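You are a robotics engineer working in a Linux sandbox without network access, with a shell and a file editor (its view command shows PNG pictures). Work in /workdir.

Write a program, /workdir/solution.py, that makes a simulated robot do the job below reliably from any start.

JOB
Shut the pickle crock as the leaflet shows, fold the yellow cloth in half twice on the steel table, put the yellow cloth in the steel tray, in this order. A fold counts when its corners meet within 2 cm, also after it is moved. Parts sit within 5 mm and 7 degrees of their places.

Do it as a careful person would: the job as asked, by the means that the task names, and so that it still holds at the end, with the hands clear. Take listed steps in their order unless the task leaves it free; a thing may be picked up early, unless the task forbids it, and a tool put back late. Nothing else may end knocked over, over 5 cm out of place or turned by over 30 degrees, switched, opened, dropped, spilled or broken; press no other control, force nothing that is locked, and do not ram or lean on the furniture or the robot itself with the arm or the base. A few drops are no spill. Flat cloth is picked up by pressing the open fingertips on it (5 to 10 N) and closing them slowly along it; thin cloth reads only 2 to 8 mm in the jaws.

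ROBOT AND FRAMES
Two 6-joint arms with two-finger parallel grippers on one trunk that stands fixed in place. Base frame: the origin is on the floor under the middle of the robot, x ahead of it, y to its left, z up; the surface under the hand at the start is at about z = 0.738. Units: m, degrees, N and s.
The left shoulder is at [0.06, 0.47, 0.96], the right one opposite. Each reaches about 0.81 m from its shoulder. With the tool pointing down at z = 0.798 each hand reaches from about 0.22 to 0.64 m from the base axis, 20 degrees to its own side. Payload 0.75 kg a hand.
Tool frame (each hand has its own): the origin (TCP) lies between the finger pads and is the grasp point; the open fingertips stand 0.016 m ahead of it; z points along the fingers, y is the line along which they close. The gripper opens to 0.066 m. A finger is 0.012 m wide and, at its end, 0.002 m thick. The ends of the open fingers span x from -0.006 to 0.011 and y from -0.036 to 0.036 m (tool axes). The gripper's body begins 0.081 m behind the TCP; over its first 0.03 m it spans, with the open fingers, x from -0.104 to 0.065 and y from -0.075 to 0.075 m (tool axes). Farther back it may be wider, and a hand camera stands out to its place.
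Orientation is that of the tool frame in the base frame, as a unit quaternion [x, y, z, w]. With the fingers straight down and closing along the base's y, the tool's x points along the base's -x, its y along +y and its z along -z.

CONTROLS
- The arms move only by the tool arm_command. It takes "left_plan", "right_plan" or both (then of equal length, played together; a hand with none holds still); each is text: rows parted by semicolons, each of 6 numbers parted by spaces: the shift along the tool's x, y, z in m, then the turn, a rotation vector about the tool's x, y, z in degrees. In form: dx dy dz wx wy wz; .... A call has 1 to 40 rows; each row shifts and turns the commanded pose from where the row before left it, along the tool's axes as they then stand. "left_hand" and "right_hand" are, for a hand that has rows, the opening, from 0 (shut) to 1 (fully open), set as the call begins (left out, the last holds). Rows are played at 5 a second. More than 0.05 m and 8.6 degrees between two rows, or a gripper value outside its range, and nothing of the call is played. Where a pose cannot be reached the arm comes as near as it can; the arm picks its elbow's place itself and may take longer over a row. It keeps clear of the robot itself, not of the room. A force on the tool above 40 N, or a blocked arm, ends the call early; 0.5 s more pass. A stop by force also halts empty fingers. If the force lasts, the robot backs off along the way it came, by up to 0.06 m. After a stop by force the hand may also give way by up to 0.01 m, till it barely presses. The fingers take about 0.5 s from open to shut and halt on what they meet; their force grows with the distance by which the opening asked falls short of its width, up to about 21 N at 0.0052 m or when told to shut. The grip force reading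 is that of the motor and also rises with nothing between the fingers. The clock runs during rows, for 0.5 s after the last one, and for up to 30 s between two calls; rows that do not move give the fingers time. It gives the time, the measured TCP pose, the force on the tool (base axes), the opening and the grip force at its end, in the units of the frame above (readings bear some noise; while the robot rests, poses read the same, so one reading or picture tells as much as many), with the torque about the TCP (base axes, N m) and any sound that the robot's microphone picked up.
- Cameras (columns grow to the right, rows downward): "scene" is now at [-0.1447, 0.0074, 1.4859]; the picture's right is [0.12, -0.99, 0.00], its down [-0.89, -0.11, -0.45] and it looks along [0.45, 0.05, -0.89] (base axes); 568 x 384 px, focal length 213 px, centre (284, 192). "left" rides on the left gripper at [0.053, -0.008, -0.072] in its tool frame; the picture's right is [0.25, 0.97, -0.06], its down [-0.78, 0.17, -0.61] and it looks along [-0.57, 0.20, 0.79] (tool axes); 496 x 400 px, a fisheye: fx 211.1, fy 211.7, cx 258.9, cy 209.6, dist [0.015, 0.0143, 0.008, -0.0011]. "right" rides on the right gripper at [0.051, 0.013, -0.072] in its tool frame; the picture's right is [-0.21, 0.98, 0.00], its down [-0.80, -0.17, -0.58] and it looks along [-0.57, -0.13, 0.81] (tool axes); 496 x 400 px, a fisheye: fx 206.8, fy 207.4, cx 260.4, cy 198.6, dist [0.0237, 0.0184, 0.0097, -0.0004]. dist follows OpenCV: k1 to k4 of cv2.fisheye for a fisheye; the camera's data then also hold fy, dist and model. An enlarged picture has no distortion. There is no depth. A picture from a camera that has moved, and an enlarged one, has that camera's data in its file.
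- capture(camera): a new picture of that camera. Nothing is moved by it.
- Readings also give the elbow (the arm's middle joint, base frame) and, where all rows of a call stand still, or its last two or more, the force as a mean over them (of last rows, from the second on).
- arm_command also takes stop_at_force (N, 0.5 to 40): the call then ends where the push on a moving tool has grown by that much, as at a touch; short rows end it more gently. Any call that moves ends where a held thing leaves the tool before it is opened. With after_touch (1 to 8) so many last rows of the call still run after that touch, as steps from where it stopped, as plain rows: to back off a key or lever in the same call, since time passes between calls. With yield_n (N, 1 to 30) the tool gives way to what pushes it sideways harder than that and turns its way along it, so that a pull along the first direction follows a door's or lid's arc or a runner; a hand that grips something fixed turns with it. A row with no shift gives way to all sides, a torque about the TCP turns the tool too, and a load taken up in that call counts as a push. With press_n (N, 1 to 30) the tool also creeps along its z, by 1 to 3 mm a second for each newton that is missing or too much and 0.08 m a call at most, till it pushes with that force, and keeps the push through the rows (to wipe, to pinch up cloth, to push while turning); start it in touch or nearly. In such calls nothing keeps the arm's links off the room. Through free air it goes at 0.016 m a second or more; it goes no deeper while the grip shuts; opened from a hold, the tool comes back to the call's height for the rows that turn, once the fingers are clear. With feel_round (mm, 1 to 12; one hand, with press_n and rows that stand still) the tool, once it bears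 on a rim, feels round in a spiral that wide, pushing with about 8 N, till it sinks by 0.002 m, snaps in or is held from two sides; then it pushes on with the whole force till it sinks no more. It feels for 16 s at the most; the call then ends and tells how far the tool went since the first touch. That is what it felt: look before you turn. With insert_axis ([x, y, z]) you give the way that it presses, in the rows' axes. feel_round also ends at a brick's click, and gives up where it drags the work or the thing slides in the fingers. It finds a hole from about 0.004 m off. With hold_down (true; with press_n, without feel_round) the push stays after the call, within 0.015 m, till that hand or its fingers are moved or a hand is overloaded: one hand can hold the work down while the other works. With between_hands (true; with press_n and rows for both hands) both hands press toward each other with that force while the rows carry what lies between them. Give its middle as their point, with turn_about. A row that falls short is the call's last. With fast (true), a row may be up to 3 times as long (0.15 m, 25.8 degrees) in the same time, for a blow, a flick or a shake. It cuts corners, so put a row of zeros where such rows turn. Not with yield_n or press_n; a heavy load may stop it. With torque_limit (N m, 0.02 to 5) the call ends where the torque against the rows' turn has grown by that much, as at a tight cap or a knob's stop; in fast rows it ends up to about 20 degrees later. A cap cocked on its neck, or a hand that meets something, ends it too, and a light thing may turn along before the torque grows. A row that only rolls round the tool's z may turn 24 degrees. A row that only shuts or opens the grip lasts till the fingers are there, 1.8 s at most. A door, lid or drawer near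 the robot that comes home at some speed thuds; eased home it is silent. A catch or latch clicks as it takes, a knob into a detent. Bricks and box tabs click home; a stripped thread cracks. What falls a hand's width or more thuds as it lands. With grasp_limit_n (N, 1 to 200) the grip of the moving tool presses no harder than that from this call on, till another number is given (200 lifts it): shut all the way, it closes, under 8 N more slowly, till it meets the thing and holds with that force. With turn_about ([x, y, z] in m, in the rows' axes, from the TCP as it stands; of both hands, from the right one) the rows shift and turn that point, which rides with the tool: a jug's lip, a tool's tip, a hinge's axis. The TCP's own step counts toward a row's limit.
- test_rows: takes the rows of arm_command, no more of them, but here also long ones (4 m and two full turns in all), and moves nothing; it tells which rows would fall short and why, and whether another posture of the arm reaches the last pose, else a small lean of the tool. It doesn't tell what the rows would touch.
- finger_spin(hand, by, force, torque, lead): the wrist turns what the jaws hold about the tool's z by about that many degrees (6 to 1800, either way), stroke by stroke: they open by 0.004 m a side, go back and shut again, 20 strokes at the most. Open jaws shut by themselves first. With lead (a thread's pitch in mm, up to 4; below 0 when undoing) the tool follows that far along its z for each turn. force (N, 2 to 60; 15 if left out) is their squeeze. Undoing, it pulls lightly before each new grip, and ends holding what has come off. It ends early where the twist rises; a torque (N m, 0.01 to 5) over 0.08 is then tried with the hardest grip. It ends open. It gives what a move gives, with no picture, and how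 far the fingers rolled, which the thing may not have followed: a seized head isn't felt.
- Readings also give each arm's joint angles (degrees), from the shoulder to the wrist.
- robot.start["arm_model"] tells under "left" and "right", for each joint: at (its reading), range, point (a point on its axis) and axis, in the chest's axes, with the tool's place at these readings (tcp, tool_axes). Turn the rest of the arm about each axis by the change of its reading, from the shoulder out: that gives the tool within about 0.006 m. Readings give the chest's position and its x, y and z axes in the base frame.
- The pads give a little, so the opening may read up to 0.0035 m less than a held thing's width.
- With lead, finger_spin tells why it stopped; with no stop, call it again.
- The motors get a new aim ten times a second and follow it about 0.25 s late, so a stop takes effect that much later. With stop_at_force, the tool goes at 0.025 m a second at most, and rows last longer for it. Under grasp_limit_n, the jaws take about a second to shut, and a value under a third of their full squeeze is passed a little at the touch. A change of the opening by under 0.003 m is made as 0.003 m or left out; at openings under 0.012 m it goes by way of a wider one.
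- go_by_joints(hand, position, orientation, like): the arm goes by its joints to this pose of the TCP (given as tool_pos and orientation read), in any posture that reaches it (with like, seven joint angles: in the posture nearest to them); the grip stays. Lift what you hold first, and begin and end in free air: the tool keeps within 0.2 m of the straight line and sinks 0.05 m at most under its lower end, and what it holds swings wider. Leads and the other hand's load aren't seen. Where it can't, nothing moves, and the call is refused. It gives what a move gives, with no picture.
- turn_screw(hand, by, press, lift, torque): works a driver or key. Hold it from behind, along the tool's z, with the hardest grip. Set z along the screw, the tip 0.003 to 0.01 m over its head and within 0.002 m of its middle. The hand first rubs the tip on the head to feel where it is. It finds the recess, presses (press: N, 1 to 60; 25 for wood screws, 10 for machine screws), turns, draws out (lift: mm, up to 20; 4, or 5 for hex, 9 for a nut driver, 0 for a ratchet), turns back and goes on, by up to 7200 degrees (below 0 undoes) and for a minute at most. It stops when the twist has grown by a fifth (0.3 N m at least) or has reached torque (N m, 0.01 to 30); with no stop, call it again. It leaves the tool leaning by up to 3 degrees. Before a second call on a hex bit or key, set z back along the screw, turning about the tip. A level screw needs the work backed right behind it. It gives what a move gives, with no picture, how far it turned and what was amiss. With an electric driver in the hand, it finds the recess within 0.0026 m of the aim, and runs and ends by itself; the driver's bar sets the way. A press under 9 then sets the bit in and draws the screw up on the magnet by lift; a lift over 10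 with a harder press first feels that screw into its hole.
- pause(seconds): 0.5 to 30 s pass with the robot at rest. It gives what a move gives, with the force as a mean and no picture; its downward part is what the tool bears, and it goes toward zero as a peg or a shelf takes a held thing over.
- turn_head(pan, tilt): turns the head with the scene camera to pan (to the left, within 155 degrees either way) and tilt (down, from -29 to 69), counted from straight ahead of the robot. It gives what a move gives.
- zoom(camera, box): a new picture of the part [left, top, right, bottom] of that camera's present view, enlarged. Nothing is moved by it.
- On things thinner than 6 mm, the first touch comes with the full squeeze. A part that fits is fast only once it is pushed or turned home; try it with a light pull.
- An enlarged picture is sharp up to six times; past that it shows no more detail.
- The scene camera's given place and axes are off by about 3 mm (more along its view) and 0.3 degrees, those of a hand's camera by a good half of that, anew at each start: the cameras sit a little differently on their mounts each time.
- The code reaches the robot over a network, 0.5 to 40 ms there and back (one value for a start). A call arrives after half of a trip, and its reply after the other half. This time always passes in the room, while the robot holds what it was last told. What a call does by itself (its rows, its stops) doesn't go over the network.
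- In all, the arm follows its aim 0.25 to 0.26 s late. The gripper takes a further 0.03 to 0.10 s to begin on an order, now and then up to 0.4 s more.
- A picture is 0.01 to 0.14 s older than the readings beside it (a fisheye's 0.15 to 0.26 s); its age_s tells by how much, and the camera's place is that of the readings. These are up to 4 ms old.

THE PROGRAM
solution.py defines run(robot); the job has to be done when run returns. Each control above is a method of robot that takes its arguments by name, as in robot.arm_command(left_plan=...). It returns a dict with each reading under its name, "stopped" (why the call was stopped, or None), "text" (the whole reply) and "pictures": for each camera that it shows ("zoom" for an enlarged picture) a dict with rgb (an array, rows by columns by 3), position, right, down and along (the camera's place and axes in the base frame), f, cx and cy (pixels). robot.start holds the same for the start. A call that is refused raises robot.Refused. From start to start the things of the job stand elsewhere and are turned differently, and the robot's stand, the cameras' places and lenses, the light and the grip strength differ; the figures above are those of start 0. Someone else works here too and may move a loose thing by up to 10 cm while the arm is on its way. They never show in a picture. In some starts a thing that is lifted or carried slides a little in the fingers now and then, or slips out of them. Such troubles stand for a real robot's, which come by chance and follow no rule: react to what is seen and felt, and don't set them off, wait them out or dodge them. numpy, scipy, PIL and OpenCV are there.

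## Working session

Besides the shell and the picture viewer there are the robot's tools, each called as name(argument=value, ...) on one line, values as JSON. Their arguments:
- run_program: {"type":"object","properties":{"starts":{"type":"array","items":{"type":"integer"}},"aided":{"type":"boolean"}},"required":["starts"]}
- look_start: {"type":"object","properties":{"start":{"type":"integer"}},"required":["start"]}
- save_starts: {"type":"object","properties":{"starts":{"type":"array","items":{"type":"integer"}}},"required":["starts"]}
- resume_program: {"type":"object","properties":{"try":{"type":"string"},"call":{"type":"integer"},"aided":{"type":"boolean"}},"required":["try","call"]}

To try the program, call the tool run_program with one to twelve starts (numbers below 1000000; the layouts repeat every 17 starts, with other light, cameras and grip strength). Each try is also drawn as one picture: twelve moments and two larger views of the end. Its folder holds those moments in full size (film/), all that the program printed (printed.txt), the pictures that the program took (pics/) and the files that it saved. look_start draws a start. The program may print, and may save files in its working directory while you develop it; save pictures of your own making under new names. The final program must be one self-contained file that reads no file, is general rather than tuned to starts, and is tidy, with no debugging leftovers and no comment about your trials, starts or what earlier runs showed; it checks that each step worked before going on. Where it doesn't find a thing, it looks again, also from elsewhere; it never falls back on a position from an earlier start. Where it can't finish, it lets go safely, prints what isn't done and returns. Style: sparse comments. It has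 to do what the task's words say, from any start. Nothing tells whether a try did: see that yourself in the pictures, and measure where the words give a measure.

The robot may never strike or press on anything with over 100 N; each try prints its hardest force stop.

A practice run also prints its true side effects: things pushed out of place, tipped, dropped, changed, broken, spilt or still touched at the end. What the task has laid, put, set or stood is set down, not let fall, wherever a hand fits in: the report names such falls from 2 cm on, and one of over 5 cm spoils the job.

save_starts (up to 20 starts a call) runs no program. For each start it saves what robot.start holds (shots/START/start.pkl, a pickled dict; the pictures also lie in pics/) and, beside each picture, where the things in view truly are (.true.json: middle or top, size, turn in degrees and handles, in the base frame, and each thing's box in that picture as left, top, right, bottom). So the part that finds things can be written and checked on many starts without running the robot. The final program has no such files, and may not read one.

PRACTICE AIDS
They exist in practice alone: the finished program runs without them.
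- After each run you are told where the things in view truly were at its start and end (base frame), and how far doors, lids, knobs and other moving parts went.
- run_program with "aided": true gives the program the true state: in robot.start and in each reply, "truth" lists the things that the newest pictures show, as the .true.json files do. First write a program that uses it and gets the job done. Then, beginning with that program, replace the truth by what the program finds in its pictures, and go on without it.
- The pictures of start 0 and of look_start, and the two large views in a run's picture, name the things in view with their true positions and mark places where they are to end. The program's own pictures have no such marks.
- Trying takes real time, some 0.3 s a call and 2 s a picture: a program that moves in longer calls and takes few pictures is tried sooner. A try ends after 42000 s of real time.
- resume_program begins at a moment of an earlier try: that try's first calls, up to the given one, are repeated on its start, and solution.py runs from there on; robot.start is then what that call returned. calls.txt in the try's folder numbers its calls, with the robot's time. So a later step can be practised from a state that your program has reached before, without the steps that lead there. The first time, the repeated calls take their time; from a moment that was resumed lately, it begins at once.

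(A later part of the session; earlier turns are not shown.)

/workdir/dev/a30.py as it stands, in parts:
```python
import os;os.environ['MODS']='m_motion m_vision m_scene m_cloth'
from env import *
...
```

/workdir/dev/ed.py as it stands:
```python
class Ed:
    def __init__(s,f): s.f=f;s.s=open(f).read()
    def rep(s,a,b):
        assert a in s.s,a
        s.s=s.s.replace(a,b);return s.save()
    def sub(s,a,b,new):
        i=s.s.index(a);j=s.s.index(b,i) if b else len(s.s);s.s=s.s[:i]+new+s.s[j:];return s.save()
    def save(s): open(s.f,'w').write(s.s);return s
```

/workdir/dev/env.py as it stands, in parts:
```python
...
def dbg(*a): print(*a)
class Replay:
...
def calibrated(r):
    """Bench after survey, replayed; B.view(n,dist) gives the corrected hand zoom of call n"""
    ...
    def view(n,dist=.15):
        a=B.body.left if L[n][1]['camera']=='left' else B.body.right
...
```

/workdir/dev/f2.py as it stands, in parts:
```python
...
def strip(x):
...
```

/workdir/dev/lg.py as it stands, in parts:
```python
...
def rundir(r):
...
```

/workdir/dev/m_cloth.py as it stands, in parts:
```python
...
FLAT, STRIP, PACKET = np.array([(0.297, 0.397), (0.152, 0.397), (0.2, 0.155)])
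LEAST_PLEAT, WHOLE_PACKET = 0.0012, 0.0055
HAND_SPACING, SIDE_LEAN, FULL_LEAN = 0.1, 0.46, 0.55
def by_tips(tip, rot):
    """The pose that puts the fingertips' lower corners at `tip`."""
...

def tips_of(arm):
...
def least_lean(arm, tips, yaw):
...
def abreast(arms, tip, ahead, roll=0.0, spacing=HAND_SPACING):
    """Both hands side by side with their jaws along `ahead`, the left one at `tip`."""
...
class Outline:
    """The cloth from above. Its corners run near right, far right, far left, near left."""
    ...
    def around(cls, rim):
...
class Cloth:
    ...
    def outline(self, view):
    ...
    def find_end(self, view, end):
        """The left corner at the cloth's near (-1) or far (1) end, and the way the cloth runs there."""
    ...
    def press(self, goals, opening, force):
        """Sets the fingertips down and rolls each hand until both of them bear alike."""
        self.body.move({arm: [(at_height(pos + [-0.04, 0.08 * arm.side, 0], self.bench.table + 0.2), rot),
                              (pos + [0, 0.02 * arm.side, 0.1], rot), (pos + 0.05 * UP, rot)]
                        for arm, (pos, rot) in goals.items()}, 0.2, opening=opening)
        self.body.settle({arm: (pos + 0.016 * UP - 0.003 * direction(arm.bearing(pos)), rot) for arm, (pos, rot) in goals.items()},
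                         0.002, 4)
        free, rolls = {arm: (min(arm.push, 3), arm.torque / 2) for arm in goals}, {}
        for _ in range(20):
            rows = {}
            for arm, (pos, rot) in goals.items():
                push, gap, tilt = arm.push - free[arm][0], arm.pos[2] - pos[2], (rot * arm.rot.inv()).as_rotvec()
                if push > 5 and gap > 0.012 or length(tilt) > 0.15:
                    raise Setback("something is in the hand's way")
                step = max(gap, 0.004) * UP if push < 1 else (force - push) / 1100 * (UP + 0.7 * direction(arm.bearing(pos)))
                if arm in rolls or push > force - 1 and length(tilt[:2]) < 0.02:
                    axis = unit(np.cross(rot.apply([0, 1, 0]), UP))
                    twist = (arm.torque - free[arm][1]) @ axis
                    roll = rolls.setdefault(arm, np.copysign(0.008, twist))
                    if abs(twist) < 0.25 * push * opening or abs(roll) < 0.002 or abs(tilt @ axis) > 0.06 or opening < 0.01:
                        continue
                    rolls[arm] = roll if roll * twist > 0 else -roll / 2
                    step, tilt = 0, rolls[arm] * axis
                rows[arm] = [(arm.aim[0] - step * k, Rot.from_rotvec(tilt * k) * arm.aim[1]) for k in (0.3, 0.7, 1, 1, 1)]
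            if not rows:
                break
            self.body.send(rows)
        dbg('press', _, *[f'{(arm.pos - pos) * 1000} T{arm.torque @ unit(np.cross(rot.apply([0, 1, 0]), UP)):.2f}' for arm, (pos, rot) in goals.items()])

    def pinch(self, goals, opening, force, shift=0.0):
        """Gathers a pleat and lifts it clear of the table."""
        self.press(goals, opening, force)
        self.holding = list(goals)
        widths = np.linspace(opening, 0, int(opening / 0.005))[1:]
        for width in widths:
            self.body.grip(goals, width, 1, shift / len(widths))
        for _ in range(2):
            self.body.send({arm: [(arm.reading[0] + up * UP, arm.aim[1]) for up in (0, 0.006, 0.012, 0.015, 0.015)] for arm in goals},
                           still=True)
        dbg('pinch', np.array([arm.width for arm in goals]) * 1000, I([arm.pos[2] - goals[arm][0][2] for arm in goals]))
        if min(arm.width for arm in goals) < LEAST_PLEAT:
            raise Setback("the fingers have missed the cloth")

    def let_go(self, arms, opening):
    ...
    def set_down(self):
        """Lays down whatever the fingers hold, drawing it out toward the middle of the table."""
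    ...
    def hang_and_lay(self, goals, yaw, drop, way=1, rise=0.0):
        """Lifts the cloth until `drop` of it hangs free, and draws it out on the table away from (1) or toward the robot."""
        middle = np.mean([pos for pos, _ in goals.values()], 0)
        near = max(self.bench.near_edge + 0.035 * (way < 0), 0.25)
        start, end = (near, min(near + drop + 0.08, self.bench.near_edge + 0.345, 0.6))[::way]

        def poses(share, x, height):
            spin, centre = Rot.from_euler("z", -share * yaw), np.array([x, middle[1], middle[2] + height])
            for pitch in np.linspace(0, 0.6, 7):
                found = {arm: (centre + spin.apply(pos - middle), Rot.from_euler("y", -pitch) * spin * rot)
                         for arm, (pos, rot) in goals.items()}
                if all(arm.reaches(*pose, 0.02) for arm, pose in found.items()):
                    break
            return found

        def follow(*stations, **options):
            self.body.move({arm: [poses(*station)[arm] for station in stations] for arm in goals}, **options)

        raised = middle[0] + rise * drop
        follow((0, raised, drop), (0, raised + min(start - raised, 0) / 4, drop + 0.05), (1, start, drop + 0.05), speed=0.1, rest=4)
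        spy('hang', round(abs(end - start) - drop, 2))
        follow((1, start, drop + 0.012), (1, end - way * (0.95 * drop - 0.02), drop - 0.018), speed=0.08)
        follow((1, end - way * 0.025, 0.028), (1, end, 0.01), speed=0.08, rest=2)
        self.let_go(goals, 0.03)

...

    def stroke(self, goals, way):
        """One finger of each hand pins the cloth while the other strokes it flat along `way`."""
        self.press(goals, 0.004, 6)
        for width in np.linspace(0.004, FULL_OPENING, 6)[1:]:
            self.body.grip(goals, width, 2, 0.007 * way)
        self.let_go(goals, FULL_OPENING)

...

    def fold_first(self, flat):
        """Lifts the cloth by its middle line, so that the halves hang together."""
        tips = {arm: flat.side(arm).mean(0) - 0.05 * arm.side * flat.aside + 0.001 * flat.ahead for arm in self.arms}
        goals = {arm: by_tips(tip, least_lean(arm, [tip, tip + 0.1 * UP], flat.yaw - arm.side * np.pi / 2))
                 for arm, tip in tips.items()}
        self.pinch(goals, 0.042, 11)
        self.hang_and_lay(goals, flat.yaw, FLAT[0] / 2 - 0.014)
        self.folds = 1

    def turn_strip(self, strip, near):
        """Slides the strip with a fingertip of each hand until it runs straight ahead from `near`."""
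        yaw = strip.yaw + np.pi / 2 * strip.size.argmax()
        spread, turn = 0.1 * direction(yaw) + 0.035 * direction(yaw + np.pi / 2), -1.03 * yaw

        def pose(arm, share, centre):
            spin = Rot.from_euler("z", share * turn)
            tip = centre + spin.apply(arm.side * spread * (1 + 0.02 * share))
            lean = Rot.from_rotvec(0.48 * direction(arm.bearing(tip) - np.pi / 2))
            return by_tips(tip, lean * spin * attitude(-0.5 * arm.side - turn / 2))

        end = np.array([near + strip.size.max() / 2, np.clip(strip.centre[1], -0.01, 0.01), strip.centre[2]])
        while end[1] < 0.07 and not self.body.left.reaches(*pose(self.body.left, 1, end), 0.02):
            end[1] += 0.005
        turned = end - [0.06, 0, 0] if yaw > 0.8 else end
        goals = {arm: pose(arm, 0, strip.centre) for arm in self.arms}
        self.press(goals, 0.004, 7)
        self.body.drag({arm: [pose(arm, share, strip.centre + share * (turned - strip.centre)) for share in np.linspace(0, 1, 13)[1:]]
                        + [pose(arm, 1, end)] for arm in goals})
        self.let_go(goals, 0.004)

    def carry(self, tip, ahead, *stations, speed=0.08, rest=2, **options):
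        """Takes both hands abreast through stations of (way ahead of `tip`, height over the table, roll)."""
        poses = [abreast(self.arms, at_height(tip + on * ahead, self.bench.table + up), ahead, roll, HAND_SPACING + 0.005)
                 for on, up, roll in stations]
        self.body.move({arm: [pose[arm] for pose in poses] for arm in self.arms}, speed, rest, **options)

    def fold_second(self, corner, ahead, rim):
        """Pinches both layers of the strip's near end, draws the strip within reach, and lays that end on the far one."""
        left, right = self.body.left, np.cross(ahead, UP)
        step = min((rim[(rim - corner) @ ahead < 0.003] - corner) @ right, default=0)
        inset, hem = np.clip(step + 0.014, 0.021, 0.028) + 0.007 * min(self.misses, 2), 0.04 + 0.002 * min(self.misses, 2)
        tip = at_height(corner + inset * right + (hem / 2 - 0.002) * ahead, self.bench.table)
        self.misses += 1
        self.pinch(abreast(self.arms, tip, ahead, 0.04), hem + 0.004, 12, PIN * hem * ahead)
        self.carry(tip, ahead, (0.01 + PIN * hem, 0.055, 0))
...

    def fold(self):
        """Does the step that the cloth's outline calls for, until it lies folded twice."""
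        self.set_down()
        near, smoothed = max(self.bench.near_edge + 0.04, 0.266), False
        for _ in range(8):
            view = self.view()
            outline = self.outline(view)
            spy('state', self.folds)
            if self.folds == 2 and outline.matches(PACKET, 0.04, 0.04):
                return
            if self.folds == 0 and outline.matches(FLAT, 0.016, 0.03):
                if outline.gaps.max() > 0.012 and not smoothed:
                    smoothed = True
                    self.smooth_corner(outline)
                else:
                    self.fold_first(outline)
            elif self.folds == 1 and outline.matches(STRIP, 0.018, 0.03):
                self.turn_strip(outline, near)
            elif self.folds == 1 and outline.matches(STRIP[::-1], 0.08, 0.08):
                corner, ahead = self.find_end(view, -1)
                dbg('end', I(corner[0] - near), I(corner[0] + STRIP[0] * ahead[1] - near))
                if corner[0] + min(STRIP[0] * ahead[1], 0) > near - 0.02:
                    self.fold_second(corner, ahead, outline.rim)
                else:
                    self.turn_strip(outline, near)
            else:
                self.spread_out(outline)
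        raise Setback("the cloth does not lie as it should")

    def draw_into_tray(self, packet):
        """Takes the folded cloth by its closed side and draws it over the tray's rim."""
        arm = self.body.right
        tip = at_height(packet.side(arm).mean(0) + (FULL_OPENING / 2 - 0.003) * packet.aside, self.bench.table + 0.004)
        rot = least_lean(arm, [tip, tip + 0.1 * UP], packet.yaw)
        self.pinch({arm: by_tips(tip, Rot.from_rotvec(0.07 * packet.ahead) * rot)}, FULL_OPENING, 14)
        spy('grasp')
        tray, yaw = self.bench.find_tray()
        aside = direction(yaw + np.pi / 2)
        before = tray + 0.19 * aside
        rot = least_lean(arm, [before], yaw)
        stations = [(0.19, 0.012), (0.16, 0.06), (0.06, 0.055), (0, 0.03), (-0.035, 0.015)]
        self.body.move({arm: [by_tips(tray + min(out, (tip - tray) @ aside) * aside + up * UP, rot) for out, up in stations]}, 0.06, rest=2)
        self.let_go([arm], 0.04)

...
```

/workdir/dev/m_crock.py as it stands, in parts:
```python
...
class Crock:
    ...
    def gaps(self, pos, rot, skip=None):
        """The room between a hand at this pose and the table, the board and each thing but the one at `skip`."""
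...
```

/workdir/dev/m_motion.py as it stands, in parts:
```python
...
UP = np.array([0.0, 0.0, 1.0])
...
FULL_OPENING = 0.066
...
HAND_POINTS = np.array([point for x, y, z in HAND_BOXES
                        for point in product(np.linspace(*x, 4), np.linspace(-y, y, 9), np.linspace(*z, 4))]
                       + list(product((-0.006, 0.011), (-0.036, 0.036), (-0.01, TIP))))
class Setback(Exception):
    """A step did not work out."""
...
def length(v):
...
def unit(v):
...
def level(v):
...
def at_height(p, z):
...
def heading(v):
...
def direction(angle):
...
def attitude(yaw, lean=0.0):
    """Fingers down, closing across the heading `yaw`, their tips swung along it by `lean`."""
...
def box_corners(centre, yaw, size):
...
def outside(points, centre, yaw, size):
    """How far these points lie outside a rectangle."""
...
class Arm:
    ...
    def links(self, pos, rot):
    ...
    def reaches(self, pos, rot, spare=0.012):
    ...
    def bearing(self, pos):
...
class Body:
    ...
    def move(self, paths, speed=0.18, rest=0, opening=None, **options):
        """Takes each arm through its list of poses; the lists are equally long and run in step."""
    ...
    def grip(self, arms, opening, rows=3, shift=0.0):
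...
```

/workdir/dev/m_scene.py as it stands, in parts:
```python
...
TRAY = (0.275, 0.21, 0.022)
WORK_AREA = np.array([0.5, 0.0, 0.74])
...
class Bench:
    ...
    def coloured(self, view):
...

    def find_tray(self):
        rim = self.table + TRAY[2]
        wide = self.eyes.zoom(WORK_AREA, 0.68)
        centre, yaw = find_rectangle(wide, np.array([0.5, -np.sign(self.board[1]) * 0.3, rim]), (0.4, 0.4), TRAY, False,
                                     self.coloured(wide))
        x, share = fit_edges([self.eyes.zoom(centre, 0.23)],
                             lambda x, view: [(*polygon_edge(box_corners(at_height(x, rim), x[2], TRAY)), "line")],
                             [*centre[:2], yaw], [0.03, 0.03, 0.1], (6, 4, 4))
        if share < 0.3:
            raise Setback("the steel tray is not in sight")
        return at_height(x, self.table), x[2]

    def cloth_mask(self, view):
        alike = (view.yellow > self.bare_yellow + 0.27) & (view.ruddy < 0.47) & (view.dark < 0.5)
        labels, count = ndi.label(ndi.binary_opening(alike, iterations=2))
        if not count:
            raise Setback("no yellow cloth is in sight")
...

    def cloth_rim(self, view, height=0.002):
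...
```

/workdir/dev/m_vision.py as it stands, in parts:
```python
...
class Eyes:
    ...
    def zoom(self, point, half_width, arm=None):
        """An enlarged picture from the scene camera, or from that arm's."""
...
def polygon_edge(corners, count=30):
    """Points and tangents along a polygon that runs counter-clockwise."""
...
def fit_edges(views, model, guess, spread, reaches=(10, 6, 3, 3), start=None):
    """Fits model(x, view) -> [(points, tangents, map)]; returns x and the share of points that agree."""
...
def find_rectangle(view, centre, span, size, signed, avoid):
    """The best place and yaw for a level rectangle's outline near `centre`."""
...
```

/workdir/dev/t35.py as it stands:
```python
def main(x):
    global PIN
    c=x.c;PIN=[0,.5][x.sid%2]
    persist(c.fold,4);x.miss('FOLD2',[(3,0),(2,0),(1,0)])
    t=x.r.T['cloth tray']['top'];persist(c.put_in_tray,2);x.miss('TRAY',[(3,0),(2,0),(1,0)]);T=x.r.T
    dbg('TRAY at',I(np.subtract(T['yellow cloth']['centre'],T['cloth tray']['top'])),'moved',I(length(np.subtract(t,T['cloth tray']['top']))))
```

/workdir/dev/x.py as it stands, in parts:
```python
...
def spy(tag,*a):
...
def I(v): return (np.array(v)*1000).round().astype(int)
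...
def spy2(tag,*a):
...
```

```bash
cd /workdir/dev; cp m_cloth.py old/m_cloth_053.py; python - <<'E'
from ed import Ed
s=Ed('m_scene.py')
s.sub('    def find_tray(','    def cloth_mask','''    def fit_tray(self, centre, yaw):
        """The tray's place and yaw, and the share of its rim that shows there."""
        rim = self.table + TRAY[2]
        x, share = fit_edges([self.eyes.zoom(at_height(centre, rim), 0.23)],
                             lambda x, view: [(*polygon_edge(box_corners(at_height(x, rim), x[2], TRAY)), "line")],
                             [*centre[:2], yaw], [0.03, 0.03, 0.1], (6, 4, 4))
        return at_height(x, self.table), x[2], share

    def find_tray(self):
        wide = self.eyes.zoom(WORK_AREA, 0.68)
        side = np.array([0.5, -np.sign(self.board[1]) * 0.3, self.table + TRAY[2]])
        centre, yaw, share = self.fit_tray(*find_rectangle(wide, side, (0.4, 0.4), TRAY, False, self.coloured(wide)))
        if share < 0.3:
            raise Setback("the steel tray is not in sight")
        return centre, yaw, share

''')
c=Ed('m_cloth.py')
c.rep('''                    roll = rolls.setdefault(arm, np.copysign(0.008, twist))
                    if abs(twist) < 0.25 * push * opening or abs(roll) < 0.002 or abs(tilt @ axis) > 0.06 or opening < 0.01:
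                        continue
                    rolls[arm] = roll if roll * twist > 0 else -roll / 2
                    step, tilt = 0, rolls[arm] * axis
''','''                    roll = rolls.setdefault(arm, np.copysign(0.007, twist) * (opening > 0.01))
                    if roll * twist < 0 or abs(tilt @ axis) > 0.11:
                        rolls[arm] = -roll / 2 if abs(twist) > 0.25 * push * opening and abs(roll) > 0.003 else 0
                    if not rolls[arm]:
                        continue
                    step, tilt = 0, rolls[arm] * axis
''')
c.rep("for _ in range(20):\n            rows","for _ in range(24):\n            rows")
c.sub("        dbg('press'","\n\n    def pinch","        dbg('press', _, *[f'z{(arm.pos - pos)[2] * 1000:.0f} r{(arm.rot * rot.inv()).as_rotvec() @ unit(np.cross(rot.apply([0, 1, 0]), UP)) * 100:.0f}' for arm, (pos, rot) in goals.items()]) if opening > .01 else 0")
c.sub('    def stroke(self','    def fold_first','')
c.sub('    def turn_strip(','    def carry(','''    def turn_strip(self, strip, near):
        """Slides the strip with a fingertip of each hand until it runs straight ahead from `near`."""
        yaw = strip.yaw + np.pi / 2 * strip.size.argmax()
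        spread, turn = 0.1 * direction(yaw) + 0.035 * direction(yaw + np.pi / 2), -1.03 * yaw

        def pose(arm, share, centre):
            spin = Rot.from_euler("z", share * turn)
            tip = centre + spin.apply(arm.side * spread * (1 + 0.02 * share) - 0.02 * direction(yaw))
            lean = np.clip(2 * (length(level(tip - arm.shoulder)) - 0.32), 0.2, FULL_LEAN)
            return by_tips(tip, Rot.from_rotvec(lean * direction(arm.bearing(tip) - np.pi / 2)) * spin
                           * attitude(-0.5 * arm.side - turn / 2))

        end = np.array([near + strip.size.max() / 2, -0.01, strip.centre[2]])
        while end[1] < 0.07 and not self.body.left.reaches(*pose(self.body.left, 1, end), 0.03):
            end[1] += 0.005
        if yaw < 0.8:
            end[1] = np.clip(strip.centre[1], end[1], end[1] + 0.03)
        turned = end - [0.06 * (yaw > 0.8), 0, 0]
        goals = {arm: pose(arm, 0, strip.centre) for arm in self.arms}
        self.press(goals, 0.004, 7)
        shares = np.linspace(0, 1, 13)[1:]
        self.body.drag({arm: [pose(arm, share, strip.centre + share * (turned - strip.centre)) for share in shares] + [pose(arm, 1, end)]
                        for arm in goals})
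        self.let_go(goals, 0.004)

''')
c.sub('    def fold_second(','    def fold(self)','''    def take_near_end(self, corner, ahead, rim):
        """Pinches both layers of the strip's near end; gives the way from its left corner to the left fingertips."""
        right = np.cross(ahead, UP)
        notch = min((rim[(rim - corner) @ ahead < 0.003] - corner) @ right, default=0)
        inset = np.clip(notch + 0.014, 0.024, 0.03) + 0.005 * min(self.misses, 2)
        tip = at_height(corner + inset * right + (HEM / 2 - 0.002) * ahead, self.bench.table)
        self.misses += 1
        self.pinch(abreast(self.arms, tip, ahead, 0.035), HEM + 0.005, 12)
        self.carry(tip, ahead, (0.01, 0.055, 0))
        spy2('lifted')
        rim = self.bench.cloth_rim(self.eyes.zoom(tip + 0.05 * ahead, 0.2))
        if min((rim - tips_of(self.body.left)) @ ahead) < -0.012:
            raise Setback("the lower layer is not in the fingers")
        return inset

    def fold_second(self, inset):
        """Draws the strip within reach by the end that the hands hold, and lays that end on the far one."""
        left = self.body.left
        far = np.array([max(self.bench.near_edge + 0.01, 0.32) + PACKET[0], (2 * tips_of(left)[1] + HAND_SPACING / 2) / 3, self.bench.table])
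        self.carry(far, direction(0), (-0.26, 0.12, 0), (-0.255, 0.19, 0))
        corner, ahead = self.find_end(self.eyes.zoom(far, 0.25), 1)
        ahead = direction(0.6 * heading(ahead))
        tip = corner + (inset - 0.01) * np.cross(ahead, UP) - (HEM + 0.016) * ahead
        self.carry(tip, ahead, (-0.15, 0.155, 0), (-0.08, 0.1, 0), (-0.022, 0.05, 0), (0, 0.018, 0.1))

        # How far the fold has rolled tells how much cloth hangs slack under the fingers.
        rim = self.bench.cloth_rim(self.eyes.zoom(corner - 0.1 * ahead, 0.2), 0.008) - corner
        middle = rim[abs(rim @ np.cross(ahead, UP) - STRIP[0] / 2) < 0.01] @ ahead
        short = -middle.min() - (tips_of(left) - corner) @ ahead / 2 - 0.218
        spy2('over', I([-middle.min(), middle.max(), (tips_of(left) - corner) @ ahead, short]))
        short = np.clip(short, 0, 0.04)
        tip = tip + short * ahead
        self.carry(tip, ahead, (-short / 2, 0.018 + short / 2, 0.1), (0, 0.018, 0.1))
        spy2('over')
        self.holding, self.folds = [], 2
        for width in (0.016, 0.028, 0.04):
            self.carry(tip, ahead, (width / 2, 0.018 + width / 8, 0.25), opening=width, rest=0)
        self.carry(tip, ahead, (0.032, 0.024, 0.3), (0.032, 0.07, 0.3), speed=0.04)
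        spy2('swept')
        for behind, roll in ((0.06, 0.06), (0.052, 0.03)):
            self.smooth_end(behind, roll)

    def smooth_end(self, behind, roll):
        """One finger of each hand pins the folded cloth while the other strokes its pinched end flat."""
        corner, ahead = self.find_end(self.view(), 1)
        ahead = direction(np.clip(heading(ahead), -0.08, 0.08))
        tip = corner + 0.022 * np.cross(ahead, UP) - behind * ahead
        ends = abreast(self.arms, tip + 0.035 * ahead + 0.03 * UP, ahead, roll)
        arms = [arm for arm in self.arms if arm.reaches(*ends[arm])]
        if arms:
            self.press(abreast(arms, tip, ahead, roll), 0.004, 6)
            for width in np.linspace(0.004, FULL_OPENING, 6)[1:]:
                self.body.grip(arms, width, 2, 0.007 * ahead)
            self.let_go(arms, FULL_OPENING)
        spy2('ironed', len(arms))

''')
c.rep("LEAST_PLEAT, WHOLE_PACKET = 0.0012, 0.0055","LEAST_PLEAT, HEM = 0.0012, 0.04")
c.rep("near, smoothed = max(self.bench.near_edge + 0.04, 0.266), False","near = max(self.bench.near_edge + 0.042, 0.268)")
c.sub("                if outline.gaps.max() > 0.012 and","            elif self.folds == 1 and","                self.fold_first(outline)\n")
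c.rep("> near - 0.02:\n                    self.fold_second(corner, ahead, outline.rim)","> near - 0.023:\n                    self.fold_second(self.take_near_end(corner, ahead, outline.rim))")
c.rep("near = max(self.bench.near_edge + 0.035 * (way < 0), 0.25)","near = max(self.bench.near_edge, 0.25) if way > 0 else max(self.bench.near_edge + 0.035, 0.268)")
c.sub('    def draw_into_tray(',None,'''    def draw_into_tray(self, packet, tray, yaw, shown):
        """Takes the folded cloth by its closed side and draws it over the tray's rim."""
        arm = self.body.right
        tip = at_height(packet.side(arm).mean(0) + (FULL_OPENING / 2 - 0.003) * packet.aside, self.bench.table + 0.004)
        rot = least_lean(arm, [tip, tip + 0.03 * packet.aside + 0.05 * UP], packet.yaw)
        self.pinch({arm: by_tips(tip, Rot.from_rotvec(0.06 * packet.ahead) * rot)}, FULL_OPENING, 14, PIN * packet.aside)
        spy('grasp')
        tray, yaw, share = self.bench.fit_tray(tray, yaw)
        if share < 0.42 * shown:
            raise Setback("the steel tray has been moved")
        aside = direction(yaw + np.pi / 2)
        rot = least_lean(arm, [tray + 0.19 * aside], yaw)
        stations = (0.19, 0.012), (0.16, 0.06), (0.06, 0.055), (0, 0.03), (-0.048, 0.015)
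        self.body.move({arm: [by_tips(tray + min(out, (tips_of(arm) - tray) @ aside) * aside + up * UP, rot) for out, up in stations]},
                       0.06, rest=2)
        self.let_go([arm], 0.04)

    def put_in_tray(self):
        self.set_down()
        for _ in range(3):
            packet = self.outline(self.view())
            tray, yaw, shown = self.bench.find_tray()
            dbg('out', I(outside(packet.rim, tray, yaw, TRAY).max()), round(shown, 2))
            if outside(packet.rim, tray, yaw, TRAY).max() < 0.005:
                return
            self.draw_into_tray(packet, tray, yaw, shown)
        raise Setback("the cloth does not lie in the tray")
''')
t=Ed('t35.py');t.rep('PIN=[0,.5]','PIN=[0,.028]')
E
./mk t35.py; cat > a31.py <<'E'
# clearance between the hands and reach in turn_strip
import os;os.environ['MODS']='m_motion m_vision m_scene m_cloth'
from env import *
from scipy.spatial import cKDTree
B=calibrated('53_start0');c=Cloth(B);c.press=c.let_go=lambda *a:0
def drag(P):
    l,r=B.body.arms;d=[cKDTree(a[0]+a[1].apply(HAND_POINTS)).query(b[0]+b[1].apply(HAND_POINTS))[0].min() for a,b in zip(P[l],P[r])]
    j6=[min(np.degrees(np.arccos(unit(np.subtract(*a.links(*p)[::-1]))@p[1].apply(UP))) for p in P[a]) for a in(l,r)]
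    print(round(min(d),3),np.array(j6),P[l][-1][0]*1000,P[r][-1][0]*1000)
B.body.drag=drag
for x,y,yaw,near in((.39,-.12,0,.268),(.39,.07,0,.268),(.47,-.06,0,.36),(.45,.05,0,.33),(.46,0,1.57,.268),(.54,0.02,1.57,.36)):
    o=Outline.around(polygon_edge(box_corners(np.array([x,y,B.table]),yaw,STRIP))[0]);c.turn_strip(o,near)
E
python a31.py
```

```text
NAME draw_into_tray PIN 1243
calib 0.54 [-1.3 -2.9 -0.1] 5.8
0.061 [17.6 20.4] [545.1  21.3 756.1] [346.2 -47.2 754.9]
0.061 [18.3 20.1] [545.1  21.3 756.1] [346.2 -47.2 754.9]
0.078 [17.8 17.7] [636.2 104.9 755.7] [436.5  35.9 754.2]
0.074 [18.3 17.7] [606.4  90.2 755.8] [406.7  20.8 754.1]
0.048 [28.2 20.9] [547.6  38.6 756.6] [347.  -37.9 756.5]
0.068 [37.2 18. ] [638.7 112.3 756.7] [437.1  35.2 756.3]
```

```bash
cd /workdir; ls dev; cat dev/mk; wc -l dev/m_*.py solution.py
```

```text
a1.py
a10.py
a11.py
a12.py
a13.py
a14.py
a15.py
a16.py
a17.py
a18.py
a19.py
a2.py
a20.py
a21.py
a22.py
a23.py
a24.py
a25.py
a26.py
a27.py
a28.py
a29.py
a3.py
a30.py
a31.py
a4.py
a5.py
a6.py
a7.py
a8.py
a9.py
base.py
cal.pkl
d2
dd
ed.py
env.py
f1.py
f2.py
ids.py
kin.py
last.py
lay.py
lg.py
lint.py
m_cloth.py
m_crock.py
m_motion.py
m_scene.py
m_shapes.py
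m_vision.py
mk
mont.py
o1.txt
o2.txt
old
q.py
q2.py
rec.py
rings.pkl
show.py
survey.py
t1.py
t10.py
t11.py
t12.py
t13.py
t14.py
t15.py
t16.py
t17.py
t18.py
t19.py
t2.py
t20.py
t21.py
t22.py
t23.py
t24.py
t25.py
t26.py
t27.py
t28.py
t29.py
t3.py
t30.py
t31.py
t32.py
t33.py
t34.py
t35.py
t4.py
t5.py
t6.py
t7.py
t8.py
t9.py
x.py
cd /workdir/dev; cat m_motion.py m_vision.py m_scene.py m_shapes.py m_crock.py m_cloth.py rec.py ids.py x.py $@ > ../solution.py; python -m py_compile ../solution.py
 python lint.py
   344 dev/m_cloth.py
   274 dev/m_crock.py
   247 dev/m_motion.py
   138 dev/m_scene.py
    71 dev/m_shapes.py
   190 dev/m_vision.py
  1331 solution.py
  2595 total
```

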